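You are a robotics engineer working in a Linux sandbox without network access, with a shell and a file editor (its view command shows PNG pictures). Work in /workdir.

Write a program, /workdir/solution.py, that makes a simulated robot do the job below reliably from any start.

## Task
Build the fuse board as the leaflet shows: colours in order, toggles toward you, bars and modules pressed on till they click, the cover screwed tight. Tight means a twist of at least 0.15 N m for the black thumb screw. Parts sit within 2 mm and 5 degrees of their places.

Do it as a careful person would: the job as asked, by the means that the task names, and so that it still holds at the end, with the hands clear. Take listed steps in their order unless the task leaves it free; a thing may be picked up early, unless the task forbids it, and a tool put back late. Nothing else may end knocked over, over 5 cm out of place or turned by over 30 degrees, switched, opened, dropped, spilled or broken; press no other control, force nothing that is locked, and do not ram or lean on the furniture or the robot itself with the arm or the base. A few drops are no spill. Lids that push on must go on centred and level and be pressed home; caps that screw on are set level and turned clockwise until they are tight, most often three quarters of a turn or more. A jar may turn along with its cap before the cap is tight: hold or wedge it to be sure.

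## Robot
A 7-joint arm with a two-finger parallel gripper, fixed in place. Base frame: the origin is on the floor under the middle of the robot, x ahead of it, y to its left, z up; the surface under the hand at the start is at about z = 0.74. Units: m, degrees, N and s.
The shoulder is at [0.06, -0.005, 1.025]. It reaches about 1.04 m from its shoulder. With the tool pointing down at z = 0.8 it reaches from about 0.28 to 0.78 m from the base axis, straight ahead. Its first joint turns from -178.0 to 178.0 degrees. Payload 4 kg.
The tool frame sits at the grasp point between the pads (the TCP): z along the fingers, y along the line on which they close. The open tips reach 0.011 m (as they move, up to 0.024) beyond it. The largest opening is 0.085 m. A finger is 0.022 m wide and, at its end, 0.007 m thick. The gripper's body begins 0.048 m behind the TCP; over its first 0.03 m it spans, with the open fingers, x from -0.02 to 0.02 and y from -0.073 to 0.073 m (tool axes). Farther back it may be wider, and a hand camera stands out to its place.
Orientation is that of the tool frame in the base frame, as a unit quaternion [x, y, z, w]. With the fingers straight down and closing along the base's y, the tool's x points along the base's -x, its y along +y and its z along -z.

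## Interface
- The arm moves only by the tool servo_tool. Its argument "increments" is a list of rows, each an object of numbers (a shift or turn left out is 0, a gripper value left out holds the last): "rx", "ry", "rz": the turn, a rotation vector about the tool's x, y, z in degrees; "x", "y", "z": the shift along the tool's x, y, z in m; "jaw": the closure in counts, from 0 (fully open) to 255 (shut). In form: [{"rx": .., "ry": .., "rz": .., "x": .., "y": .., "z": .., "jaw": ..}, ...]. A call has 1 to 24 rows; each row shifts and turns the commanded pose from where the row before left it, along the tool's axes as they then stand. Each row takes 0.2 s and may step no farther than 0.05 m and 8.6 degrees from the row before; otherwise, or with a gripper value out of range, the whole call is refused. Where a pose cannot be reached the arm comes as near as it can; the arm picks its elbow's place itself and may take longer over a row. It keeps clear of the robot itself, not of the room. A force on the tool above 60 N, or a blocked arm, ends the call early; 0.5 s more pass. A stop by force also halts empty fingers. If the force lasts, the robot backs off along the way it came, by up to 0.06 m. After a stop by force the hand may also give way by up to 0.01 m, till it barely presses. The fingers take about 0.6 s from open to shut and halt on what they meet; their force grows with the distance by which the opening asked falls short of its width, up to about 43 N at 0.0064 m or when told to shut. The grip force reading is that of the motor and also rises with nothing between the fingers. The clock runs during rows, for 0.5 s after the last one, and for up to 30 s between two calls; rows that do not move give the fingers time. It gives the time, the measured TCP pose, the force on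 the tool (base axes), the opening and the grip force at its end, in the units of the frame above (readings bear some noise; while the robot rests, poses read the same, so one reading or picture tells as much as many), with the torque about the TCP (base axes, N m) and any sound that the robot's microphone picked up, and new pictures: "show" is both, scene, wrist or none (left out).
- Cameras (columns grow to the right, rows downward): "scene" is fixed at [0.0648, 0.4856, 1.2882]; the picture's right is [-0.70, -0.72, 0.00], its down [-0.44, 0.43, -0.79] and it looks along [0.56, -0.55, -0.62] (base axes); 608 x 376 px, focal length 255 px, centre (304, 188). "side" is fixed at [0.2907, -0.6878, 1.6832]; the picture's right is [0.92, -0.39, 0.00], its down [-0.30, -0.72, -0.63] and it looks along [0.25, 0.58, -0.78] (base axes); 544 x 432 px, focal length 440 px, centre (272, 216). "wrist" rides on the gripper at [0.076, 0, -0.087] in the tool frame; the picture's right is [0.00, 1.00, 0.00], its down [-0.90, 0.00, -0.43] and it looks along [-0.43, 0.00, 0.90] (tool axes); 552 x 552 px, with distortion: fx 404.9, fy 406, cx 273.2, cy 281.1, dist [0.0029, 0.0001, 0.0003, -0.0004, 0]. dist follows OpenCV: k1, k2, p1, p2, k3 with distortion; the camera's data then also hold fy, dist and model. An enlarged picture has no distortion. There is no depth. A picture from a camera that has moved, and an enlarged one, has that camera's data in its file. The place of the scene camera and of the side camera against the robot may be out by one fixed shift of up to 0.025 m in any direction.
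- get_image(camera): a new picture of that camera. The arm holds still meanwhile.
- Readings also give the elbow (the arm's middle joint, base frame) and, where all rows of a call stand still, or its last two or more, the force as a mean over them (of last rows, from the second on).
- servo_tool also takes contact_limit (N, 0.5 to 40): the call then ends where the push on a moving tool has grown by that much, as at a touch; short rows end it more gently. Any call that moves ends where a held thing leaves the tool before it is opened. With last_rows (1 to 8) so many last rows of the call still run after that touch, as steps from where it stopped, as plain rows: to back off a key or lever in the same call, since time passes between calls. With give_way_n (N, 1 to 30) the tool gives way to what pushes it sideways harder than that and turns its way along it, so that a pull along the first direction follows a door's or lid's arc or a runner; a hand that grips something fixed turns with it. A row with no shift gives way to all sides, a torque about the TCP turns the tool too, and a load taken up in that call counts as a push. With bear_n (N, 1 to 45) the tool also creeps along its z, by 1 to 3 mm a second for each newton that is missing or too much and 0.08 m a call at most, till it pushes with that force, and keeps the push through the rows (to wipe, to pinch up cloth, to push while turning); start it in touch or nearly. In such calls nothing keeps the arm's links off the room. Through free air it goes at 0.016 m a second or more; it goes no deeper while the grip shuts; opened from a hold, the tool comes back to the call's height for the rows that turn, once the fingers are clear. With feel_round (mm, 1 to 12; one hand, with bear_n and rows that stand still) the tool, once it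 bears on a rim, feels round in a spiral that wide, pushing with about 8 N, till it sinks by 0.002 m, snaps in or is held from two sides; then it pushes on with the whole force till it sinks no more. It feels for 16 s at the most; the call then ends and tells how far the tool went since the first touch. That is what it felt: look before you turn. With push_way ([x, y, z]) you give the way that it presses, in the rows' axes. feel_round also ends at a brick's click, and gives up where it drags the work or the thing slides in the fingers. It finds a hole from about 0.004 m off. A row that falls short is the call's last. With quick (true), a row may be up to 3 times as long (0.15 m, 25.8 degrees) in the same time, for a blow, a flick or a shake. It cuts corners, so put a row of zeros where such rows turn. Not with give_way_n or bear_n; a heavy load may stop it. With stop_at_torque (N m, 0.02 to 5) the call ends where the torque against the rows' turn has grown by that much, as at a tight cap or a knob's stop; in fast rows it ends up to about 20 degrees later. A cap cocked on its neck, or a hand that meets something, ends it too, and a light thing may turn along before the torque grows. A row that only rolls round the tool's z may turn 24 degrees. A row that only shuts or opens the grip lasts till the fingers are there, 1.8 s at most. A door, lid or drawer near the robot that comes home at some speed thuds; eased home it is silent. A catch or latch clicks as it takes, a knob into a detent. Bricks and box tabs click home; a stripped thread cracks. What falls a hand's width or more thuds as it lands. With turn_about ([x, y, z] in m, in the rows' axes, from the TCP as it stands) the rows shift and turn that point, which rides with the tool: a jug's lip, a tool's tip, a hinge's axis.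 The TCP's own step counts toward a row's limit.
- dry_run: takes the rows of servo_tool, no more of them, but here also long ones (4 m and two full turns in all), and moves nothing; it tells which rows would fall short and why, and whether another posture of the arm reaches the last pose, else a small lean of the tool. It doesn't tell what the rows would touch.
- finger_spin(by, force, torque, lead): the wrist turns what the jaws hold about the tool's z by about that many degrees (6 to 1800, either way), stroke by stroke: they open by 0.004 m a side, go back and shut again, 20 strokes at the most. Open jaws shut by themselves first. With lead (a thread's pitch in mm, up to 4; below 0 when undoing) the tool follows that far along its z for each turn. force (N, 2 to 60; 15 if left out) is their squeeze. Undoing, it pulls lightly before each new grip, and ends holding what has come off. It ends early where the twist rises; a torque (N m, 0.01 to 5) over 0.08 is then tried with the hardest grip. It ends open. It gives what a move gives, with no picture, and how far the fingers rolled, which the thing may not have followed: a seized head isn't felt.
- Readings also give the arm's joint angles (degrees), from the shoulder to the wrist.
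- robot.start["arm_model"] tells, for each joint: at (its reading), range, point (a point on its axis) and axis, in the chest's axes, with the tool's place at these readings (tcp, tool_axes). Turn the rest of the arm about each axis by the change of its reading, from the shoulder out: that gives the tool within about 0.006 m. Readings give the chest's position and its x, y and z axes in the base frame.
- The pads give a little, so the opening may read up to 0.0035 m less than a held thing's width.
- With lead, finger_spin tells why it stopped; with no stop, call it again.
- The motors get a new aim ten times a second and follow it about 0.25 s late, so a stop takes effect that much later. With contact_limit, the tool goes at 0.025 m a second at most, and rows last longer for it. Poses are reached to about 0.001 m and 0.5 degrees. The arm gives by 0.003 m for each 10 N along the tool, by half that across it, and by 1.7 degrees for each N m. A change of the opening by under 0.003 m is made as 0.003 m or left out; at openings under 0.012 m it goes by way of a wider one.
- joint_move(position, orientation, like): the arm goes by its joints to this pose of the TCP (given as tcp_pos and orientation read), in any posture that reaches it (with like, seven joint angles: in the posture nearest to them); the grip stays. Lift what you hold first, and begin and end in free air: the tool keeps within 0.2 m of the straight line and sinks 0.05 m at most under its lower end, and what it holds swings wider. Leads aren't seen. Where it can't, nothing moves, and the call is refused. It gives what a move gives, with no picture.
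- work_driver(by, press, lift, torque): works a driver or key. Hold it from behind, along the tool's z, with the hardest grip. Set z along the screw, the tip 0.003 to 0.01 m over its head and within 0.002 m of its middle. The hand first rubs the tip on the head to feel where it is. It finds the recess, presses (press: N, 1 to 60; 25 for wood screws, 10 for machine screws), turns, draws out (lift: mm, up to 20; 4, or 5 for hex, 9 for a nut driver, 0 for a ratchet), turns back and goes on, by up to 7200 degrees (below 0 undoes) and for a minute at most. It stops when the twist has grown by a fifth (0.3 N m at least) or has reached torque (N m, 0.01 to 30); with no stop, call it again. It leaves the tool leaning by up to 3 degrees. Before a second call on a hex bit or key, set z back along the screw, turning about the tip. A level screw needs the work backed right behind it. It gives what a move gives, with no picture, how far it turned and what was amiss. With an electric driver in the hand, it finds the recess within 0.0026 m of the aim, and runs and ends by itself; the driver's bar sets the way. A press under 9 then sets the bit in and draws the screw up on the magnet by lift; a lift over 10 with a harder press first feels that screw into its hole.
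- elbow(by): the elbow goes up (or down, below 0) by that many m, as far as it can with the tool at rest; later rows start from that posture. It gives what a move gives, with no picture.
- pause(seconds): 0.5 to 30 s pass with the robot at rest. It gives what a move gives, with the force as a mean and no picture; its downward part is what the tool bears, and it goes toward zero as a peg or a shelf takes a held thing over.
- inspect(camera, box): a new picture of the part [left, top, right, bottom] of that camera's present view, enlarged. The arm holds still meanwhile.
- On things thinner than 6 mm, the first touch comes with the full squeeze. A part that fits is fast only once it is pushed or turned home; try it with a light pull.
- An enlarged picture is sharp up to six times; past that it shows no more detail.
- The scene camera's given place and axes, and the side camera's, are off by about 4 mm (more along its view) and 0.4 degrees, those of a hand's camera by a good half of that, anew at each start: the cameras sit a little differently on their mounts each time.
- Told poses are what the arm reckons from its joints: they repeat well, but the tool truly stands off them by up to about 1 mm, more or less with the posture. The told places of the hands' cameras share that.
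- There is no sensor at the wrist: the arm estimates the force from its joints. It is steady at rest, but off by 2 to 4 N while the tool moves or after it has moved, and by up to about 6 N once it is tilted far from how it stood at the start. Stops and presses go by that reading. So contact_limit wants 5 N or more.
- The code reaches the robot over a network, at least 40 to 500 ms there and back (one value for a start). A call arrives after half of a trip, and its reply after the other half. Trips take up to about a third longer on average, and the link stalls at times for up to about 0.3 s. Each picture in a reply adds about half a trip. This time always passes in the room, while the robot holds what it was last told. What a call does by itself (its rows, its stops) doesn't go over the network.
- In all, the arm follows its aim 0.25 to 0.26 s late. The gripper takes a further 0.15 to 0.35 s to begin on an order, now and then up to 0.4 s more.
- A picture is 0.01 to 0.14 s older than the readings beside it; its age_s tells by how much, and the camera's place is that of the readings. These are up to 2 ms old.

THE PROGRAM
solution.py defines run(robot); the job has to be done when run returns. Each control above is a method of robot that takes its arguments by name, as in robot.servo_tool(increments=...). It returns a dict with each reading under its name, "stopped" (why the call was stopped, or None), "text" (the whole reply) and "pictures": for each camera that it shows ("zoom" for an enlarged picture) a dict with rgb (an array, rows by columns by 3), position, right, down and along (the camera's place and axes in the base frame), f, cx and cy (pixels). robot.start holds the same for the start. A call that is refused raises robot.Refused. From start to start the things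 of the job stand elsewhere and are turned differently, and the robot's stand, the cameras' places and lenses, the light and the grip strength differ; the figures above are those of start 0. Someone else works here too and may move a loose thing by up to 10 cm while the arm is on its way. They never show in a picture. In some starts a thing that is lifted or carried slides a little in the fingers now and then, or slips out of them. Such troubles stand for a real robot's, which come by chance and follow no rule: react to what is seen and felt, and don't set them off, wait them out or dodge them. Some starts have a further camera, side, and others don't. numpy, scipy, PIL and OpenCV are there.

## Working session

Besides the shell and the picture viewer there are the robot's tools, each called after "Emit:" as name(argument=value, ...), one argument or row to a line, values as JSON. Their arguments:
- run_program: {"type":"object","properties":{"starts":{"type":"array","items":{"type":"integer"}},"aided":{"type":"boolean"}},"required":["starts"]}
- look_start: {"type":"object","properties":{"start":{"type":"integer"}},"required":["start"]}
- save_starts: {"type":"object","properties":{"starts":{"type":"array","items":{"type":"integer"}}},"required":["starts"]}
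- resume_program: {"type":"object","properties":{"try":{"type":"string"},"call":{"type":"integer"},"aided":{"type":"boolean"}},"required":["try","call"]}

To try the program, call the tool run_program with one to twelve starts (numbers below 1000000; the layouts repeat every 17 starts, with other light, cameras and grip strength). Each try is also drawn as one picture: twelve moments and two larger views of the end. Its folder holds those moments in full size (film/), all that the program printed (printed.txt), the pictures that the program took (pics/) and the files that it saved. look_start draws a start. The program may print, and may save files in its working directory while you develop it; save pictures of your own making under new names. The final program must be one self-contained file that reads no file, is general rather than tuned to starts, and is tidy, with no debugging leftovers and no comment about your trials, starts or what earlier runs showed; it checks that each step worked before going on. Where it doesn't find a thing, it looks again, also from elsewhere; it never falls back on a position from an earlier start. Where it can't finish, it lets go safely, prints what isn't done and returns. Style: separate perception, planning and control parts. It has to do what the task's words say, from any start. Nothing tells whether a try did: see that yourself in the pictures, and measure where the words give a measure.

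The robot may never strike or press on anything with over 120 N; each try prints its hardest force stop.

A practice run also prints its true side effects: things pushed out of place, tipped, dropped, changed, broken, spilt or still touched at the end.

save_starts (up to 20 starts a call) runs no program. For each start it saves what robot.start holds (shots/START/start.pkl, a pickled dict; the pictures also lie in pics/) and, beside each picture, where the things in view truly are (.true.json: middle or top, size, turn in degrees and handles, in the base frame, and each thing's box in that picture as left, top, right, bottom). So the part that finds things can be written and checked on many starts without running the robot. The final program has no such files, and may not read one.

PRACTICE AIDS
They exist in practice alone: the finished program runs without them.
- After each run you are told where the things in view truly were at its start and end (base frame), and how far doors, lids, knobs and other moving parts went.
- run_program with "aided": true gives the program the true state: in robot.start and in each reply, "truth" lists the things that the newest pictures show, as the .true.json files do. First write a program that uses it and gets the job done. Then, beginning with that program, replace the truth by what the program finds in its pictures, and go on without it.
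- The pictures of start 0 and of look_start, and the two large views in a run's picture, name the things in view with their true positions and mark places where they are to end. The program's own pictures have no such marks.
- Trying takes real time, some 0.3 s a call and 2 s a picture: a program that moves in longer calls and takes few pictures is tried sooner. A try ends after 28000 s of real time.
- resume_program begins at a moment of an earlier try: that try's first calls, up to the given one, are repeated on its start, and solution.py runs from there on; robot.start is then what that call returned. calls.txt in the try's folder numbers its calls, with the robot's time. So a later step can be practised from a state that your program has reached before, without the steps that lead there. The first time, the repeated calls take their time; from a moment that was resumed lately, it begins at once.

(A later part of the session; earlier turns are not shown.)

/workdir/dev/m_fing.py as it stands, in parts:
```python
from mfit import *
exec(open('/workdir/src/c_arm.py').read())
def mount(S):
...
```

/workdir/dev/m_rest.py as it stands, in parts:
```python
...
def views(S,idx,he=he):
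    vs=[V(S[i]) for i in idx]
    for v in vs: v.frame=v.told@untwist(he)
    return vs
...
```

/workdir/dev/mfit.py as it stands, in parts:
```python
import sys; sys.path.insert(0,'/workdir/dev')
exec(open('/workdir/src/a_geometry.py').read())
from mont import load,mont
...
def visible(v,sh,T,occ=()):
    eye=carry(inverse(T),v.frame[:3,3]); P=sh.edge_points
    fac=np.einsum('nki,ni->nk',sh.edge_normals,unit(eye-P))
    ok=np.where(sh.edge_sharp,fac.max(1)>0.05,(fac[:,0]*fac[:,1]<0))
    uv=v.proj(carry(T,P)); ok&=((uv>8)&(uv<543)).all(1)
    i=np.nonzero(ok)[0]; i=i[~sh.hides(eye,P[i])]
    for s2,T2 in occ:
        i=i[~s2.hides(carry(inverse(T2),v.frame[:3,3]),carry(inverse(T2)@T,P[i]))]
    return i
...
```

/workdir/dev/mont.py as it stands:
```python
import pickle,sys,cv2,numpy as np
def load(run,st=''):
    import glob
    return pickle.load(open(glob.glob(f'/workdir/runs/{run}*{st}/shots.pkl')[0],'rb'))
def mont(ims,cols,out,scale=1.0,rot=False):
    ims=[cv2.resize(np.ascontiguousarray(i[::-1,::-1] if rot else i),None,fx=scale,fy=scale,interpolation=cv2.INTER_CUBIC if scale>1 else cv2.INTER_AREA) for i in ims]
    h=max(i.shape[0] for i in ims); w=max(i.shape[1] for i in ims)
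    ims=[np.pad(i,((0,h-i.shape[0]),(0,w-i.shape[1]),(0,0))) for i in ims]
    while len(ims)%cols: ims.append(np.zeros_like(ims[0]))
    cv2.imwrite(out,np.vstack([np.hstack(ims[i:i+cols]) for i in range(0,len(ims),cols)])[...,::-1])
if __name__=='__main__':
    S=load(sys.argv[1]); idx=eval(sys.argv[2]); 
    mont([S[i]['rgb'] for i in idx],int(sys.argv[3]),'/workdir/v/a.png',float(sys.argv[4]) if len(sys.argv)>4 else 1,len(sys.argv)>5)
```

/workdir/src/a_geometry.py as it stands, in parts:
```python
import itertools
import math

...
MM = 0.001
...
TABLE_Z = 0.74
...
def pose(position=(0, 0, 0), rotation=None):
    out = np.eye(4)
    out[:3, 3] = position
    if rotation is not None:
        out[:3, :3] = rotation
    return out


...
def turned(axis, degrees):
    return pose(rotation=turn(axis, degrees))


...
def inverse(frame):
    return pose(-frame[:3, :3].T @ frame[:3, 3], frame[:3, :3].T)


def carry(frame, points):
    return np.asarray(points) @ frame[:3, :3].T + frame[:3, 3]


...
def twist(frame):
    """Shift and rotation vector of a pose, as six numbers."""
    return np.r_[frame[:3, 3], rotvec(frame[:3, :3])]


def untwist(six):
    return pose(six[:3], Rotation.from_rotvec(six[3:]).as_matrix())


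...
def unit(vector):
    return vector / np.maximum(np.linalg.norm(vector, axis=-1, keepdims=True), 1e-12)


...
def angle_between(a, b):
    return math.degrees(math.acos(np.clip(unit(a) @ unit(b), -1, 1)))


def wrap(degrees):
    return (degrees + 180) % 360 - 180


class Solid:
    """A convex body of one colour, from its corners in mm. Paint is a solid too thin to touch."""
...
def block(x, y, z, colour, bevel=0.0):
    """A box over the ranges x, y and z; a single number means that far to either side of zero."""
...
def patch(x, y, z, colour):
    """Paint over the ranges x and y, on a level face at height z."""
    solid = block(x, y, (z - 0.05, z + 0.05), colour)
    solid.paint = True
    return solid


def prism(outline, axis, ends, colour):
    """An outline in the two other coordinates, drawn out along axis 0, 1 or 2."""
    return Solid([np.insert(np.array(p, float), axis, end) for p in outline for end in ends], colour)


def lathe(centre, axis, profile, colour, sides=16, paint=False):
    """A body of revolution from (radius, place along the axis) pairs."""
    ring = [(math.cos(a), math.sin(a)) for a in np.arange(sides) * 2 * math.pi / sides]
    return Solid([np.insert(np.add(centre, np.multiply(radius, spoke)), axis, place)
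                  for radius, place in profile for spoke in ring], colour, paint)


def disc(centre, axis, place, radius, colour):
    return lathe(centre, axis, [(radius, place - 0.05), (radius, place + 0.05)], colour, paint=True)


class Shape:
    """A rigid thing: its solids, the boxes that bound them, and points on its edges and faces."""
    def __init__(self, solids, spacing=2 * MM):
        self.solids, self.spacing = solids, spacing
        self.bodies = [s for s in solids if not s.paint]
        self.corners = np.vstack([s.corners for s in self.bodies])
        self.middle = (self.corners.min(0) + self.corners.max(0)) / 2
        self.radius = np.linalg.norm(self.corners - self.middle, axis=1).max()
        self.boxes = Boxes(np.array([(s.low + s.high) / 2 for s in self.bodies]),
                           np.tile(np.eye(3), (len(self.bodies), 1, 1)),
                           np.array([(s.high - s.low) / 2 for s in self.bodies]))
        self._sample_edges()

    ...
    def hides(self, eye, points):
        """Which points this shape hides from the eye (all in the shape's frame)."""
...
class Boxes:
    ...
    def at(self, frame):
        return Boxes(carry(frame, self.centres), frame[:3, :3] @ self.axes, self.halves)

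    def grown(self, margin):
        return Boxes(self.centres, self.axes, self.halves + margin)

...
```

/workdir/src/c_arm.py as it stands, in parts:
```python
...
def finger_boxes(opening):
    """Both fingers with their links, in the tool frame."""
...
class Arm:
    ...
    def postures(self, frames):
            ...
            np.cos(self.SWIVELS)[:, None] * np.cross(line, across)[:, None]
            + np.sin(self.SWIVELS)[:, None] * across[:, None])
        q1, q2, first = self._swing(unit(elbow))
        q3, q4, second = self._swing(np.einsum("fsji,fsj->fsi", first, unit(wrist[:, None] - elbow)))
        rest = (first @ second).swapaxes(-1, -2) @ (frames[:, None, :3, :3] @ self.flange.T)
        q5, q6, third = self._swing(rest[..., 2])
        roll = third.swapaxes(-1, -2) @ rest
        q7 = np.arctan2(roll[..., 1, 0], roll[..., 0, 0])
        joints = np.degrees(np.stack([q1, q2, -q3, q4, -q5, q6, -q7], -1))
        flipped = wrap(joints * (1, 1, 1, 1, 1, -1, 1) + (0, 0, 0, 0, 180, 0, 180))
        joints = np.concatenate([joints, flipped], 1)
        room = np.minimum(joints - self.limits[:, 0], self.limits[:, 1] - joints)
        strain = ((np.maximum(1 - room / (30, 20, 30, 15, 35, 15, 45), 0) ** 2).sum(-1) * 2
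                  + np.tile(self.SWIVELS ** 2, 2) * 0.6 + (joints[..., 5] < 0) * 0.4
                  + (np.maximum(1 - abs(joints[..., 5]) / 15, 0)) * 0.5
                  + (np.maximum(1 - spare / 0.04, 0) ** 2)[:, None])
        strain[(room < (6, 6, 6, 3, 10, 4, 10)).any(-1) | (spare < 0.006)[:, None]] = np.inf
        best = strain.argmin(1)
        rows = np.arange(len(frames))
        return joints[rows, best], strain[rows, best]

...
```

View /workdir/v/a.png

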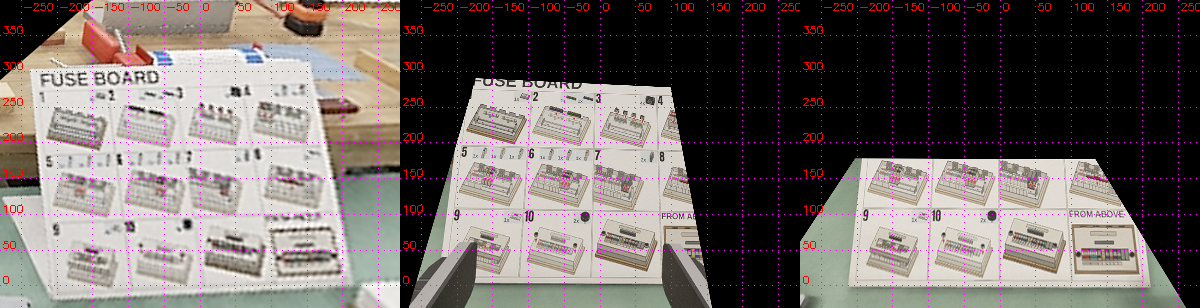

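```bash
cd /workdir
cat > src/b_parts.py <<'EOF'


# ======================================================================================
# The kit, in mm. Each part's z points up as it is fitted, and its y to the rear of the case
# ======================================================================================

SIDES = (-1, 1)
PITCH = 18
RAIL_Y = -22
FLOOR_Z = 23.5
WALL_Z = 54
NOTCH_X = (-90, -30, 30, 90)
POST_X = 123


def frustum(levels, colour, x=0.0, y=0.0):
    """Rectangles about one upright axis, given as (half length, half width, height)."""
    return Solid([(x + i * a, y + j * b, z) for a, b, z in levels for i in SIDES for j in SIDES], colour)


def fence(x, y, half_x, half_y, thick, z, colour):
    return ([block((x - half_x, x + half_x), (y + s * (half_y - thick), y + s * half_y), z, colour) for s in SIDES]
            + [block((x + s * (half_x - thick), x + s * half_x), (y - half_y + thick, y + half_y - thick), z, colour)
               for s in SIDES])


def case_shape():
    solids = [block(146, 96, (0, 20), "wood", bevel=1.5), block(137, 84, (20, FLOOR_Z), "white"),
              block(137, (-84, -81), (FLOOR_Z, WALL_Z), "white"), block(134, (81, 84), (FLOOR_Z, 32), "white"),
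              block(108, (RAIL_Y - 13.5, RAIL_Y + 13.5), (FLOOR_Z, 24.5), "steel")]
    stops = [-134] + [x + s * 11 for x in NOTCH_X for s in SIDES] + [134]
    solids += [block(stops[k:k + 2], (81, 84), (32, WALL_Z), "white") for k in range(0, 10, 2)]
    for s, label in zip(SIDES, ("blue", "green")):
        solids += [block((s * 134, s * 137), (-81, 84), (FLOOR_Z, WALL_Z), "white"),
                   block((s * 12, s * 100), (42, 56), (FLOOR_Z, 33), "white"),
                   disc((s * 24, 49), 2, 33, 3.05, "black"), disc((s * 88, 49), 2, 33, 3.05, "black"),
                   patch((s * 50.5, s * 61.5), (27.5, 38.5), FLOOR_Z, label),
                   block(108, (RAIL_Y + s * 12.7, RAIL_Y + s * 17.5), (29.5, 30.5), "steel"),
                   prism([(s * 108.4, FLOOR_Z), (s * 114.2, FLOOR_Z), (s * 114.2, 43.5), (s * 112.3, 45.5),
                          (s * 110.3, 45.5), (s * 108.4, 43.5)], 1, (RAIL_Y - 22, RAIL_Y + 22), "black"),
                   lathe((s * POST_X, RAIL_Y), 2, [(6.5, FLOOR_Z), (6.5, 88)], "white", sides=20),
                   disc((s * POST_X, RAIL_Y), 2, 88, 4.15, "brass"),
                   disc((s * POST_X, RAIL_Y), 2, 88.05, 2.75, "black")]
    return Shape(solids, 3 * MM)


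def cover_shape():
    top = (34, 36.6)
    solids = fence(0, 0, 137, 84, 3, (0, 34), "white")
    solids += [block(137, (-84, RAIL_Y - 23.3), top, "white"), block(137, (RAIL_Y + 23.3, 84), top, "white"),
               frustum([(45, 7, 36.6), (45, 7, 52.6), (43, 5, 54.6)], "grey", y=25)]
    for s in SIDES:
        solids += [block((s * 108.8, s * 137), (RAIL_Y - 23.3, RAIL_Y + 23.3), top, "white"),
                   disc((s * POST_X, RAIL_Y), 2, 36.6, 3.1, "black")]
    return Shape(solids, 3 * MM)


def housing(half_width, half_length, colour):
    """What breakers and blanks share: two feet astride the rail, the shoulders and the nose."""
    foot, middle = (half_length - 17.9) / 2, (half_length + 17.9) / 2
    nose = [(s * y, z) for s in SIDES for y, z in ((22.5, 42), (22.5, 68), (20.6, 70))]
    return [block(half_width, half_length, (6, 42), colour), prism(nose, 0, (-half_width, half_width), colour)] + [
        frustum([(half_width - 1.2, foot - 1.8, 0), (half_width, foot, 2.7), (half_width, foot, 6)], colour, y=s * middle)
        for s in SIDES]


def module_shape(poles):
    half = poles * PITCH / 2 - 0.2
    solids = housing(half, 41, "white")
    solids += [prism([(-17, 70), (-3, 70), (-11, 78), (-15.5, 77)], 0, (2.2 - half, half - 2.2), "own"),
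               patch(half - 1, (12.5, 20), 70, "own")]
    for x in (np.arange(poles) - (poles - 1) / 2) * PITCH:
        solids += [patch((x - 4.5, x + 4.5), (-35.3, -30.7), 42, "black"), disc((x, 32.7), 2, 42.5, 3.1, "steel")]
    return Shape(solids)


def entry_shape():
    solids = [block(10.65, 1.85, (3.2, 25.7), "black")]
    for s in SIDES:
        solids += [prism([(s * 1.85, 25.7), (s * 7, 25.7), (s * 7, 0), (s * 3.6, 0), (s * 1.85, 3.1)], 0, (-15, 15), "black"),
                   disc((0, 13.7), 1, s * 7.2, 7.4, "black")]
    return Shape(solids, 1.2 * MM)


def bar_shape():
    solids = [block(42, 7, (0, 15), "own", bevel=1), block(38.5, 3.65, (14, 21.6), "brass")]
    solids += [lathe((s * 32, 0), 2, [(2.95, 0), (2.95, -6.2), (1.7, -8)], "own", sides=12) for s in SIDES]
    solids += [lathe((11 * k, 0), 2, [(2.5, 21.6), (2.5, 23.2)], "steel", sides=10) for k in range(-3, 4)]
    return Shape(solids)


def comb_shape():
    teeth = [frustum([(4, 1.7, 0), (4, 1.7, -5.8), (2.4, 0.5, -8.7)], "copper", x=k * PITCH) for k in range(-3, 4)]
    return Shape([block(62.8, 4.8, (0, 7), "red"), block(15, 4.8, (7, 20), "red")] + teeth)


def screw_shape():
    return Shape([lathe((0, 0), 2, [(12.5, 0), (12.5, 11.3), (11.2, 12.5)], "black", sides=24),
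                  lathe((0, 0), 2, [(2.45, 0), (2.45, -17)], "steel", sides=10)])


MODULE_NESTS = ([(47 * (k - 2.5), 0, 1) for k in range(6)]
                + [(92.5, 114, 1), (36.5, 114, 1), (-31.5, 114, 2), (-105.5, 114, 2)])
ENTRY_NESTS = (-96, -32, 32, 96)


def module_tray_shape():
    solids = [block(142, (-113, 161), (0, 9), "wood")]
    for x, y, poles in MODULE_NESTS:
        half, span = poles * PITCH / 2 + 0.7, (y - 17, y + 17)
        solids += [block((x + s * half, x + s * (half + 6)), span, (9, 26), "wood") for s in SIDES]
        solids.append(block((x - half, x + half), span, (9, 15), "wood"))
    solids += fence(-56, -86, 65, 9, 6, (9, 16), "wood")
    for x in (52.5, 112.5):
        solids += fence(x, -86, 9, 9, 6, (9, 22.5), "wood")
    return Shape(solids, 4 * MM)


def cover_tray_shape():
    solids = [block(142, (-67, 217), (0, 9), "wood")]
    for x in ENTRY_NESTS:
        solids += fence(x, 0, 20.8, 12.7, 5, (9, 13.5), "wood")
    for s in SIDES:
        solids += fence(s * 64, -47.8, 41.8, 9.7, 6, (9, 17.5), "wood")
    return Shape(solids, 4 * MM)


def leaflet_shape():
    slices = [(z, z * 0.33) for z in np.linspace(0, 295, 7)]
    return Shape([prism([(y0, z0), (200 - y0, z0), (y1, z1), (200 - y1, z1)], 0, (-212.5, 212.5), "white")
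                  for (z0, y0), (z1, y1) in zip(slices, slices[1:])], 6 * MM)


class Kind:
    """A sort of thing: its shape, the colour of its marked faces and the turns that leave it alike."""

    def __init__(self, name, shape, colour=None, symmetry=1):
        self.name, self.shape, self.colour = name, shape, colour
        self.symmetries = [turned(Z, 360 * k / symmetry) for k in range(symmetry)]
        self.round = symmetry > 2

    def nearest(self, frame, other):
        """Of the poses that look like `frame`, the one turned least from `other`."""
        return max((frame @ s for s in self.symmetries), key=lambda f: np.sum(f[:3, :3] * other[:3, :3]))

    def gap(self, a, b):
        distance = gap(a, b, self.shape.middle)[0]
        return distance, angle_between(a[:3, 2], b[:3, 2]) if self.round else gap(self.nearest(a, b), b)[1]


class Thing:
    """One thing on the table, with its last known pose."""

    def __init__(self, kind, frame=None):
        self.kind, self.shape, self.frame = kind, kind.shape, frame

    @property
    def middle(self):
        return carry(self.frame, self.shape.middle)

    @property
    def boxes(self):
        return self.shape.boxes.at(self.frame)


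CASE = Kind("case", case_shape())
COVER = Kind("cover", cover_shape())
MODULE_TRAY = Kind("module tray", module_tray_shape())
COVER_TRAY = Kind("cover tray", cover_tray_shape())
LEAFLET = Kind("leaflet", leaflet_shape())
ONE_POLE, TWO_POLE, BAR = module_shape(1), module_shape(2), bar_shape()
BARS = [Kind(colour + " bar", BAR, colour, symmetry=2) for colour in ("blue", "green")]
MODULES = [Kind("red isolator", TWO_POLE, "red"), Kind("teal leakage module", TWO_POLE, "teal")] + [
    Kind(colour + " breaker", ONE_POLE, colour) for colour in ("black", "yellow", "blue", "orange", "purple", "green")]
BLANK = Kind("blank", Shape(housing(8.8, 27, "grey")), symmetry=2)
ENTRY = Kind("cable entry", entry_shape(), symmetry=2)
COMB = Kind("comb", comb_shape(), symmetry=2)
SCREW = Kind("thumb screw", screw_shape(), symmetry=24)
EOF
cat > src/d_vision.py <<'EOF'


# ======================================================================================
# Perception: pictures, and the fitting of shapes to their colours and edges
# ======================================================================================

# How each shade looks to the camera, in light and in shadow.
SHADES = {
    "mat": [(150, 178, 154), (112, 140, 114), (62, 84, 62), (186, 206, 190)],
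    "wood": [(180, 148, 106), (222, 194, 142), (122, 88, 46), (196, 176, 140), (76, 54, 26), (130, 106, 74)],
    "light": [(230, 228, 224), (196, 194, 194), (180, 182, 192), (190, 182, 168)],
    "grey": [(150, 142, 128), (130, 130, 134), (116, 106, 92)],
    "dark": [(78, 78, 82), (46, 45, 44), (20, 19, 16), (66, 62, 54)],
    "red": [(200, 52, 50), (226, 92, 84), (120, 24, 20)],
    "orange": [(236, 140, 50), (240, 172, 90), (190, 96, 20)],
    "yellow": [(232, 214, 70), (238, 228, 120), (180, 150, 30)],
    "green": [(50, 150, 64), (120, 200, 130), (24, 92, 30)],
    "teal": [(60, 176, 178), (110, 200, 200), (24, 110, 110)],
    "blue": [(66, 110, 206), (120, 160, 226), (32, 60, 130)],
    "purple": [(140, 70, 190), (184, 134, 216), (84, 36, 116)],
}

# How well each colour of a surface agrees with each shade seen in its place.
AGREEMENT = {
    "mat": {"mat": 1, "dark": 0.35},
    "wood": {"wood": 1, "dark": 0.4, "grey": 0.25, "orange": 0.5, "yellow": 0.3},
    "white": {"light": 1, "grey": 1, "dark": 0.35, "wood": 0.3, "mat": 0.1},
    "grey": {"light": 0.9, "grey": 1, "dark": 0.85, "mat": 0.1, "wood": 0.1},
    "black": {"dark": 1, "grey": 0.6},
    "steel": {"light": 1, "grey": 1, "dark": 0.8, "wood": 0.5, "mat": 0.5},
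    "brass": {"yellow": 1, "wood": 0.9, "orange": 0.9, "light": 0.7, "dark": 0.5, "grey": 0.4},
    "copper": {"orange": 1, "wood": 1, "red": 0.7, "light": 0.7, "yellow": 0.5, "dark": 0.3},
    "red": {"red": 1, "orange": 0.3, "dark": 0.1},
    "orange": {"orange": 1, "wood": 0.3, "red": 0.3},
    "yellow": {"yellow": 1, "wood": 0.2},
    "green": {"green": 1, "mat": 0.15, "dark": 0.1},
    "teal": {"teal": 1, "mat": 0.1},
    "blue": {"blue": 1, "dark": 0.1},
    "purple": {"purple": 1},
    "anything": dict.fromkeys(SHADES, 1),
}
COLOURS = list(AGREEMENT) + ["own"]
AGREES = np.array([[row.get(shade, 0) for shade in SHADES] for row in AGREEMENT.values()], np.float32)
MAT_RGB = np.array((146, 170, 146))
EDGE_BINS = 6


def shade_features(rgb):
    rgb = np.asarray(rgb, np.float32)
    level = rgb.max(-1) + 25
    return np.stack([(rgb[..., 0] - rgb[..., 1]) / level, (rgb[..., 1] - rgb[..., 2]) / level, 0.2 * np.log(level)], -1)


def classify(rgb):
    samples = shade_features([sample for samples in SHADES.values() for sample in samples])
    shade = np.array([k for k, samples in enumerate(SHADES.values()) for _ in samples], np.uint8)
    return shade[(shade_features(rgb) @ samples.T - (samples ** 2).sum(1) / 2).argmax(-1)]


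def palette(kind):
    """Colour numbers of a shape's solids as they are on this kind of thing."""
    return np.array([*range(len(AGREEMENT)), COLOURS.index(kind.colour or "anything")], np.uint8)


class Canvas:
    """A camera's depth map and colour map, into which shapes are drawn."""

    def __init__(self, size, focal, centre):
        self.size, self.focal, self.centre = size, focal, centre
        self.across, self.down = ((np.arange(size, dtype=np.float32) - np.float32(c)) / np.float32(focal) for c in centre)
        self.depth = np.full((size, size), np.inf, np.float32)
        self.colour = np.zeros((size, size), np.uint8)

    def draw(self, shape, seen_at):
        """Draws a shape whose pose in the camera's frame is `seen_at`."""
        for solid in shape.solids:
            corners = carry(seen_at, solid.corners)
            if corners[:, 2].max() < 0.01:
                continue
            pixels = corners[:, :2] / np.maximum(corners[:, 2:], 0.002) * self.focal + self.centre
            (left, top), (right, bottom) = np.clip([pixels.min(0), pixels.max(0) + 1], 0, self.size).astype(int)
            if left == right or top == bottom:
                continue
            normals = solid.planes[:, :3] @ seen_at[:3, :3].T
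            heights = solid.planes[:, 3] - normals @ seen_at[:3, 3]
            slopes = (-normals / np.where(abs(heights) < 1e-7, 1e-7, heights)[:, None]).astype(np.float32)
            nearness = (slopes[:, 0, None] * self.across[left:right])[:, None] + (
                slopes[:, 1, None] * self.down[top:bottom] + slopes[:, 2, None])[:, :, None]
            enter = nearness[heights > 0].min(0, initial=np.inf)
            depth = self.depth[top:bottom, left:right]
            hit = (enter > nearness[heights <= 0].max(0, initial=0)) & (enter > 1 / depth) & (enter < 200)
            depth[hit] = 1 / enter[hit]
            self.colour[top:bottom, left:right][hit] = COLOURS.index(solid.colour)


class Picture:
    """One picture of the hand's camera. Its maps of shade, edge and depth are at half size."""

    def __init__(self, rgb, frame, focal, centre, tool, opening, gains=1.0):
        self.rgb, self.frame, self.focal, self.centre = rgb, frame, focal, np.array(centre, float)
        self.tool, self.opening, self.gains = tool, opening, gains
        self.size = len(rgb) // 2
        self.eye = frame[:3, 3]
        self._layers = {}

    def project(self, points):
        """Pixels and depths of points in the base frame."""
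        local = (points - self.eye) @ self.frame[:3, :3]
        depth = np.maximum(local[..., 2], 0.002)
        return local[..., :2] / depth[..., None] * self.focal + self.centre, depth

    def cells(self, pixels):
        """Flat indices into the half-size maps, and which pixels lie within the picture."""
        cell = ((pixels + 0.5) / 2).astype(np.int32)
        inside = ((cell > 0) & (cell < self.size - 1)).all(-1)
        return np.where(inside, cell[..., 1] * self.size + cell[..., 0], 0), inside

    def shows(self, point, margin=0.0):
        pixel, depth = self.project(point)
        return (abs(pixel - self.size) < self.size + (margin * self.focal / depth)[..., None]).all(-1) & (depth > 0.02)

    def canvas(self):
        return Canvas(self.size, self.focal / 2, (self.centre - 0.5) / 2)

    @functools.cached_property
    def small(self):
        small = cv2.resize(self.rgb, (self.size, self.size), interpolation=cv2.INTER_AREA)
        return cv2.GaussianBlur(small, (0, 0), 0.5)

    @functools.cached_property
    def shades(self):
        return classify(self.small * np.float32(self.gains))

    @functools.cached_property
    def edge_distances(self):
        """For each direction of an edge, the distance to the nearest one, in quarters of a cell."""
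        toned = cv2.LUT(self.small, TONE.astype(np.uint8))
        dx, dy = (cv2.Sobel(toned, cv2.CV_16S, *order) for order in ((1, 0), (0, 1)))
        edges = cv2.Canny(dx, dy, 25, 50, L2gradient=True) > 0
        dx, dy = dx.astype(np.float32), dy.astype(np.float32)
        direction = np.arctan2(2 * (dx * dy).sum(-1), (dx * dx - dy * dy).sum(-1)) / 2 * EDGE_BINS / math.pi
        maps = []
        for k in range(EDGE_BINS):
            alike = abs((direction - k + EDGE_BINS / 2) % EDGE_BINS - EDGE_BINS / 2) < 0.9
            distance = cv2.distanceTransform((~(edges & alike)).astype(np.uint8), cv2.DIST_L2, 3)
            maps.append(np.minimum(distance * 4, 255).astype(np.uint8).ravel())
        return np.array(maps)

    @functools.cached_property
    def finger_depth(self):
        canvas = self.canvas()
        canvas.draw(finger_shape(round(self.opening, 3)), inverse(self.frame) @ self.tool)
        return canvas.depth

    def layer(self, thing):
        """The cells that a thing covers, with its depth and colour there."""
        key = thing.frame.tobytes()
        if self._layers.get(thing, (None,))[0] != key:
            canvas = self.canvas()
            if self.shows(thing.middle, 1.5 * thing.shape.radius):
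                canvas.draw(thing.shape, inverse(self.frame) @ thing.frame)
            cells = np.flatnonzero(canvas.depth < np.inf).astype(np.int32)
            self._layers[thing] = key, (cells, canvas.depth.flat[cells], palette(thing.kind)[canvas.colour.flat[cells]])
        return self._layers[thing][1]

    def edges_near(self, pixels, along, reach):
        """The way to the likeliest edge across from each point, in pixels, and that edge's contrast."""
        normal = along[:, ::-1] * (1, -1)
        steps = np.arange(-reach - 2, reach + 3)
        line = (pixels[:, None] + steps[:, None] * normal[:, None]).astype(np.float32)
        profile = sum(TONE[cv2.remap(self.rgb, line + np.float32(k * along[:, None]), None, cv2.INTER_LINEAR,
                                     borderMode=cv2.BORDER_REPLICATE)] for k in (-3, -1.5, 0, 1.5, 3)) / 5
        slope = ndimage.gaussian_filter1d(profile, 0.9, axis=1, order=1, mode="nearest")[:, 1:-1]
        slope = np.sqrt((slope ** 2).sum(-1))
        before, here, after = slope[:, :-2], slope[:, 1:-1], slope[:, 2:]
        peak = (here > before) & (here >= after) & (here > 2)
        offset = steps[2:-2] + peak * 0.5 * (before - after) / np.minimum(before - 2 * here + after, -1e-6)
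        merit = peak * here / (here + 8) * np.exp(-(offset / reach) ** 2)
        best = np.arange(len(merit)), merit.argmax(1)
        return normal, offset[best], (peak * here)[best]


# A tone curve that lifts the contrast within dark things.
TONE = (255 * ((np.arange(256) + 6) / 261) ** 0.7).astype(np.float32)


@functools.lru_cache(maxsize=None)
def finger_shape(opening):
    boxes = finger_boxes(opening).grown(0.5 * MM)
    signs = np.array(list(itertools.product(SIDES, repeat=3)))
    return Shape([Solid((centre + (signs * half) @ axes.T) / MM, "anything")
                  for centre, axes, half in zip(boxes.centres, boxes.axes, boxes.halves)], 0.1)


class View:
    """A picture together with what is expected in it: the table, the known things and the fingers."""

    def __init__(self, picture, things, table):
        self.picture = picture
        canvas = picture.canvas()
        rays = np.stack(np.broadcast_arrays(canvas.across, canvas.down[:, None], np.float32(1)), -1).reshape(-1, 3)
        rays = rays @ picture.frame[:3, :3].T.astype(np.float32)
        depth = np.float32(TABLE_Z - picture.eye[2]) / np.minimum(rays[:, 2], -1e-3)
        on_table = table.holds(picture.eye[:2] + rays[:, :2] * depth[:, None])
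        colour = np.where(on_table, COLOURS.index("mat"), COLOURS.index("anything"))
        depth += 0.01
        for thing in things:
            cells, near, paint = picture.layer(thing)
            front = near < depth[cells]
            depth[cells[front]], colour[cells[front]] = near[front], paint[front]
        self.shades = picture.shades.ravel()
        self.explained = AGREES[colour, self.shades]
        self.depth = cv2.erode(np.minimum(depth.reshape(canvas.depth.shape), picture.finger_depth),
                               np.ones((3, 3), np.uint8)).ravel()

    def in_sight(self, points):
        """The cells at which points appear, whether nothing known hides them, and their depths."""
        pixels, depth = self.picture.project(points)
        cells, inside = self.picture.cells(pixels)
        return cells, inside & (depth < self.depth[cells] + 3 * MM), depth


class Table:
    """The outline of the mat, as half planes."""

    def __init__(self, corners):
        self.planes = ConvexHull(corners).equations

    def holds(self, points, margin=0.0):
        inside = np.ones(points.shape[:-1], bool)
        for a, b, c in self.planes:
            inside &= points[..., 0] * a + points[..., 1] * b < -c - margin
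        return inside


def visible_edges(shape, eye):
    """The edge points of a shape that show from an eye in its frame, and which are on its outline."""
    facing = np.einsum("nki,ni->nk", shape.edge_normals, unit(eye - shape.edge_points))
    outline = facing[:, 0] * facing[:, 1] < 0
    chosen = np.flatnonzero(np.where(shape.edge_sharp, facing.max(1) > 0.05, outline))
    chosen = chosen[~shape.hides(eye, shape.edge_points[chosen])]
    return chosen, outline[chosen]


class Aspects:
    """Samples of a shape's faces and edges as it looks from each side, worked out when first needed."""

    COUNT = 160

    def __init__(self, shape):
        self.shape = shape
        self.ready = np.zeros(7 ** 3, bool)
        self.faces, self.edges, self.along = np.zeros((3, 7 ** 3, self.COUNT, 3), np.float32)
        self.colours = np.zeros((7 ** 3, self.COUNT), np.uint8)
        self.face_weights = np.zeros((7 ** 3, self.COUNT), np.float32)

    def index(self, directions):
        steps = np.round(3 * directions / abs(directions).max(1, keepdims=True)).astype(int)
        index = (steps + 3) @ (49, 7, 1)
        for k in np.unique(index[~self.ready[index]]):
            self._work_out(k)
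        return index

    def _work_out(self, k):
        shape, random = self.shape, np.random.default_rng(k)
        look = -unit(np.array(np.unravel_index(k, (7, 7, 7))) - 3 + (0.02, 0.03, 0.05))
        right = unit(np.cross(look, (0.48, 0.6, 0.64)))
        distance = 0.25 + shape.radius
        camera = pose(shape.middle - distance * look, np.c_[right, np.cross(look, right), look])
        canvas = Canvas(64, 30 * distance / shape.radius, (31.5, 31.5))
        canvas.draw(shape, inverse(camera))
        rows, columns = np.nonzero(canvas.depth < np.inf)
        colours = canvas.colour[rows, columns]
        share = np.bincount(colours)[colours] ** -0.4 * np.where(colours == COLOURS.index("own"), 1.5, 1)
        picks = np.searchsorted(np.cumsum(share) / share.sum(), (np.arange(self.COUNT) * 0.618034 + 0.3) % 1)
        rows, columns = rows[picks], columns[picks]
        rays = np.c_[canvas.across[columns], canvas.down[rows], np.ones(self.COUNT)]
        self.faces[k] = carry(camera, rays * canvas.depth[rows, columns, None])
        self.colours[k] = colours[picks]
        self.face_weights[k] = len(colours) / canvas.focal ** 2 * distance ** 2 / shape.radius ** 2
        chosen, outline = visible_edges(shape, camera[:3, 3])
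        share = np.linalg.norm(np.cross(shape.edge_along[chosen], look), axis=1) * (1 + outline)
        picks = chosen[np.searchsorted(np.cumsum(share) / share.sum(), (np.arange(self.COUNT) * 0.618034 + random.random()) % 1)]
        self.edges[k], self.along[k] = shape.edge_points[picks], shape.edge_along[picks]
        self.ready[k] = True


aspects_of = functools.lru_cache(maxsize=None)(Aspects)


def compare(kind, frames, views, samples, blur):
    """For many poses at once: the share of the thing in sight, how well its colours agree, how much
    of the pictures it explains that nothing else does, and how near its edges lie to seen ones."""
    aspects, colours = aspects_of(kind.shape), palette(kind)
    turns, places = frames[:, :3, :3].astype(np.float32), frames[:, None, :3, 3].astype(np.float32)
    sums = np.zeros((7, len(frames)))
    for view in views:
        picture = view.picture
        near = np.flatnonzero(picture.shows(turns @ kind.shape.middle + places[:, 0], kind.shape.radius))
        if not len(near):
            continue
        back, place = turns[near].transpose(0, 2, 1), places[near]
        index = aspects.index((back @ (picture.eye - place[:, 0])[..., None])[..., 0] - kind.shape.middle)
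        cells, seen, _ = view.in_sight(aspects.faces[index, :samples] @ back + place)
        agrees = AGREES[colours[aspects.colours[index, :samples]], view.shades[cells]] * seen
        size = aspects.face_weights[index, 0]
        sums[:4, near] += (seen.mean(1), agrees.mean(1), size * (agrees - view.explained[cells] * seen).mean(1), size * seen.mean(1))
        if blur:
            points = aspects.edges[index, :samples] @ back + place
            cells, seen, depth = view.in_sight(points)
            normal = np.cross(points - picture.eye, aspects.along[index, :samples] @ back) @ picture.frame[:3, :2]
            bins = np.round(np.arctan2(normal[..., 1], normal[..., 0]) * EDGE_BINS / math.pi).astype(int) % EDGE_BINS
            apart = picture.edge_distances[bins, cells] / (4 + 2 * blur * picture.focal / depth)
            sums[4:6, near] += (seen.mean(1), (np.exp(-apart ** 2) * seen).mean(1))
    sight = sums[0] + 0.3
    return sums[0], sums[1] / sight, sums[2] / (sums[3] + 0.3 * sums[3] / np.maximum(sums[0], 1e-6) + 1e-6), sums[5] / (sums[4] + 0.3)


def likeness(kind, frames, views, samples=48, blur=None):
    _, agreement, news, edges = compare(kind, frames, views, samples, blur)
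    sunk = np.maximum(TABLE_Z - (frames[:, 2, :3] @ kind.shape.hull.T).min(1) - frames[:, 2, 3] - 2 * MM, 0)
    return agreement + news + edges - 20 * sunk


FREE = np.array([0.02, 0.02, 0.02, 0.5, 0.5, 0.5])
STANDING = np.array([0.02, 0.02, 0.0005, 0.001, 0.001, 0.5])


class Fit:
    """A pose fitted to the edges in some views, with measures of how well it accounts for them.

    `slack` tells how far it may shift and turn from the guess, along the axes of the frame `axes`."""

    def __init__(self, kind, guess, views, slack=FREE, axes=None, reaches=(4, 2.5, 1.5, 0.8, 0.5)):
        self.kind, self.frame = kind, guess
        self.axes = pose(carry(guess, kind.shape.middle), guess[:3, :3]) if axes is None else axes
        self.views = [v for v in views if v.picture.shows(carry(guess, kind.shape.middle), kind.shape.radius)]
        self.stiffness = np.diag(np.r_[slack, [0.3 * MM] * 3 * len(self.views)] ** -2.0)
        self.state = np.zeros(len(self.stiffness))
        self.support, self.spread = 0.0, np.array(slack)
        for reach in reaches:
            self._improve(guess, reach * MM)
        self.sight, self.agreement, self.news, _ = (
            float(value[0]) for value in compare(kind, self.frame[None], self.views, Aspects.COUNT, None))
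        self.score = self.agreement + self.news + 2 * self.support

    def _improve(self, guess, reach):
        rows = [self._measure(k, reach) for k in range(len(self.views))]
        rows = [row for row in rows if row is not None]
        if not rows:
            return
        slopes, misses, weights, scales, fine, counts = (np.concatenate(column) for column in zip(*rows))
        step = np.zeros(len(self.state))
        for _ in range(6):
            trust = weights / (1 + ((misses - slopes @ step) / scales) ** 2) ** 2 / scales ** 2
            normal = slopes.T @ (slopes * trust[:, None]) + self.stiffness
            step = np.linalg.solve(normal, slopes.T @ (trust * misses) - self.stiffness @ self.state)
        self.state += step
        self.frame = self.axes @ untwist(self.state[:6]) @ inverse(self.axes) @ guess
        self.spread = np.sqrt(np.diag(np.linalg.inv(normal))[:6])
        self.support = float((fine * np.exp(-((misses - slopes @ step) / scales) ** 2 / 2) * counts).sum() / (counts.sum() + 10))

    def _measure(self, k, reach):
        """How far the seen edges lie from the shape's in one view, and how the unknowns move them."""
        view, shape = self.views[k], self.kind.shape
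        picture, own = view.picture, slice(6 + 3 * k, 9 + 3 * k)
        frame = pose(self.state[own]) @ self.frame
        chosen, outline = visible_edges(shape, carry(inverse(frame), picture.eye))
        points = carry(frame, shape.edge_points[chosen])
        _, seen, depth = view.in_sight(points)
        if seen.sum() < 8:
            return None
        chosen, outline, points, depth = chosen[seen], outline[seen], points[seen], depth[seen]
        pixels = picture.project(points)[0]
        along = picture.project(points + 0.1 * MM * shape.edge_along[chosen] @ frame[:3, :3].T)[0] - pixels
        length = np.linalg.norm(along, axis=1) * depth / (0.1 * MM * picture.focal)
        scale = picture.focal / np.median(depth)
        reach = int(np.clip(round(reach * scale), 2, 30))
        normal, misses, contrast = picture.edges_near(pixels, unit(along), reach)
        push = np.c_[normal * picture.focal, -((pixels - picture.centre) * normal).sum(1)] / depth[:, None]
        push = push @ picture.frame[:3, :3].T
        centre = carry(self.axes, self.state[:3])
        slopes = np.zeros((len(points), len(self.state)))
        slopes[:, :3] = push @ self.axes[:3, :3]
        slopes[:, 3:6] = np.cross(points - centre, push) @ self.axes[:3, :3]
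        slopes[:, own] = push
        counts = np.minimum(length, 1) * (1 + outline)
        weights = counts * contrast / (contrast + 6) * min(1, 60 / len(points))
        return slopes, misses, weights, np.full(len(points), max(0.8, reach / 3)), contrast / (contrast + 2), counts


def spun(frames, middle, shifts, turns):
    """Poses shifted and turned about a body's middle, both along the base's axes."""
    out = frames.copy()
    out[:, :3, :3] = Rotation.from_rotvec(turns).as_matrix() @ frames[:, :3, :3]
    out[:, :3, 3] += shifts + (frames[:, :3, :3] - out[:, :3, :3]) @ middle
    return out


def distinct(kind, frames, scores, count, apart):
    """The indices of the best poses, leaving out those that lie close to a better one."""
    order = np.argsort(-scores)[:30 * count]
    marks = np.array([[0, 0, 0], [0, 0, 1], [0, 0, 0] if kind.round else [1, 0, 0]]) * kind.shape.radius * 0.6
    spots = [np.einsum("nij,mj->nmi", frames[order, :3, :3], carry(s, marks + kind.shape.middle))
             + frames[order, None, :3, 3] for s in kind.symmetries[:1 if kind.round else None]]
    free, kept = np.ones(len(order), bool), []
    while free.any() and len(kept) < count:
        k = free.argmax()
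        kept.append(order[k])
        for twin in spots:
            free &= np.linalg.norm(twin - spots[0][k], axis=2).max(1) > apart
    return np.array(kept)


def search(kind, frames, views, shift, angle, standing=False, keep=4):
    """Fits from the most promising of many rough poses, which may be off by `shift` and `angle`."""
    random = np.random.default_rng(1)
    scores = np.concatenate([likeness(kind, frames[k:k + 2000], views, 40) for k in range(0, len(frames), 2000)])
    mask = np.array([1, 1, 0, 0, 0, 1]) if standing else np.ones(6)
    for count, scale in ((40, 1), (30, 0.8), (20, 0.6), (14, 0.45), (10, 0.33), (8, 0.25), (8, 0.18)):
        frames = frames[distinct(kind, frames, scores, count, 2 * shift * max(scale, 0.5))]
        tries = 400 // count
        noise = random.normal(size=(len(frames), tries, 6)) * mask * scale * np.repeat((shift, math.radians(angle)), 3)
        noise *= random.random((len(frames), tries, 6)) < 0.6
        noise[:, 0] = 0
        noise = noise.reshape(-1, 6)
        frames = spun(np.repeat(frames, tries, 0), kind.shape.middle, noise[:, :3], noise[:, 3:])
        scores = likeness(kind, frames, views, 48 if scale > 0.5 else 96, shift * scale * 0.6)
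        best = scores.reshape(-1, tries).argmax(1) + np.arange(0, len(scores), tries)
        frames, scores = frames[best], scores[best]
    return [Fit(kind, frame, views, STANDING if standing else FREE)
            for frame in frames[distinct(kind, frames, scores, keep, shift / 2)]]
EOF
python - <<'EOF'
import re
s=open('/workdir/src/a_geometry.py').read()
s=s.replace("import itertools\n","import functools\nimport itertools\n",1)
s=s.replace("        self.radius = np.linalg","        self.hull = self.corners[ConvexHull(self.corners).vertices]\n        self.radius = np.linalg",1)
s=s.replace("def disc(centre, axis, place, radius, colour):\n    return lathe(centre, axis, [(radius, place - 0.05), (radius, place + 0.05)], colour, paint=True)","def disc(centre, axis, place, radius, colour):\n    return lathe(centre, axis, [(radius, place - 0.05), (radius, place + 0.05)], colour, paint=True)")
open('/workdir/src/a_geometry.py','w').write(s)
s=open('/workdir/src/c_arm.py').read()
s=s.replace("""        joints = np.degrees(np.stack([q1, q2, -q3, q4, -q5, q6, -q7], -1))
""","""        joints = np.degrees(np.stack([q1, q2, -q3, q4, -q5, q6, -q7], -1))
        leaning_back = abs(joints[..., 2:3]) > 90
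        joints = np.where(leaning_back, wrap(joints * (1, -1, 1, 1, 1, 1, 1) + (180, 0, 180, 0, 0, 0, 0)), joints)
""")
s=s.replace("+ np.tile(self.SWIVELS ** 2, 2) * 0.6 +","+ (joints[..., 2] / 90) ** 2 * 0.5 + np.tile(self.SWIVELS ** 2, 2) * 0.6 +")
open('/workdir/src/c_arm.py','w').write(s)
EOF
cat > dev/lib.py <<'EOF'
import sys,glob,time,pickle,os; sys.path.insert(0,'/workdir/dev')
os.environ['OMP_NUM_THREADS']=os.environ['OPENBLAS_NUM_THREADS']='1'
for _f in sorted(glob.glob('/workdir/src/*.py')): exec(compile(open(_f).read(),_f,'exec'))
from mont import load,mont
cv2.setNumThreads(1)
np.set_printoptions(precision=2,suppress=True,linewidth=170)
def told(p):
    U,_,W=np.linalg.svd(np.c_[p['right'],p['down'],p['along']]); return pose(p['position'],U@W)
def mount(S): return untwist(np.mean([twist(inverse(p['tool'])@told(p)) for p in S if 'tool' in p],0))
def pic(p,M,C=np.eye(4),gains=1.0): return Picture(p['rgb'],told(p)@C,p['f'],(p['cx']-.5,p['cy']-.5),told(p)@inverse(M),p['width'],gains)
def overlay(p,items,sc=1,view=None,im=None):
    im=cv2.resize(p.rgb if im is None else im,None,fx=sc,fy=sc,interpolation=cv2.INTER_CUBIC)
    for k,T in items:
        i,_=visible_edges(k.shape,carry(inverse(T),p.eye)); P=carry(T,k.shape.edge_points[i])
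        if view is not None: P=P[view.in_sight(P)[1]]
        for u in (p.project(P)[0]+.5)*sc-.5:
            if abs(u).max()<5000: cv2.circle(im,tuple((u*16).round().astype(int)),12,(255,0,255),-1,cv2.LINE_AA,4)
    return im
def shade_im(p): return cv2.resize(np.array([v[0] for v in SHADES.values()],np.uint8)[p.shades],None,fx=2,fy=2,interpolation=cv2.INTER_NEAREST)
def ypr(T): return np.r_[T[:3,3]*1000,Rotation.from_matrix(T[:3,:3]).as_euler('ZYX',degrees=True)].round(1)
EOF
cat > /tmp/t.py <<'EOF'
import time; t0=time.time()
exec(open('/workdir/dev/lib.py').read()); print('import',time.time()-t0)
ims=[]
for st,i in ((21,4),(32,7),(24,2)):
    S=load('0',f'start{st}'); p=pic(S[i],mount(S)); t=time.time(); im=shade_im(p); print(time.time()-t); t=time.time()
    m=cv2.resize((p.finger_depth<1).astype(np.uint8),None,fx=2,fy=2); print(time.time()-t); t=time.time()
    a=p.rgb.copy(); a[(cv2.dilate(m,np.ones((3,3)))-m)>0]=(255,0,255); e=cv2.resize(p.edge_distances.min(0).reshape(276,276),None,fx=2,fy=2,interpolation=0)==0; print(time.time()-t)
    a[e]=(255,255,0)
    ims.append((a,im))
mont([a for a,b in ims]+[b for a,b in ims],3,'/workdir/v/a.png',0.9)
EOF
python /tmp/t.py
```

```text
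import 0.6193406581878662
0.02242255210876465
0.0059642791748046875
0.011698007583618164
0.00902867317199707
0.0012118816375732422
0.010978221893310547
0.020395278930664062
0.0011141300201416016
0.01075887680053711
```

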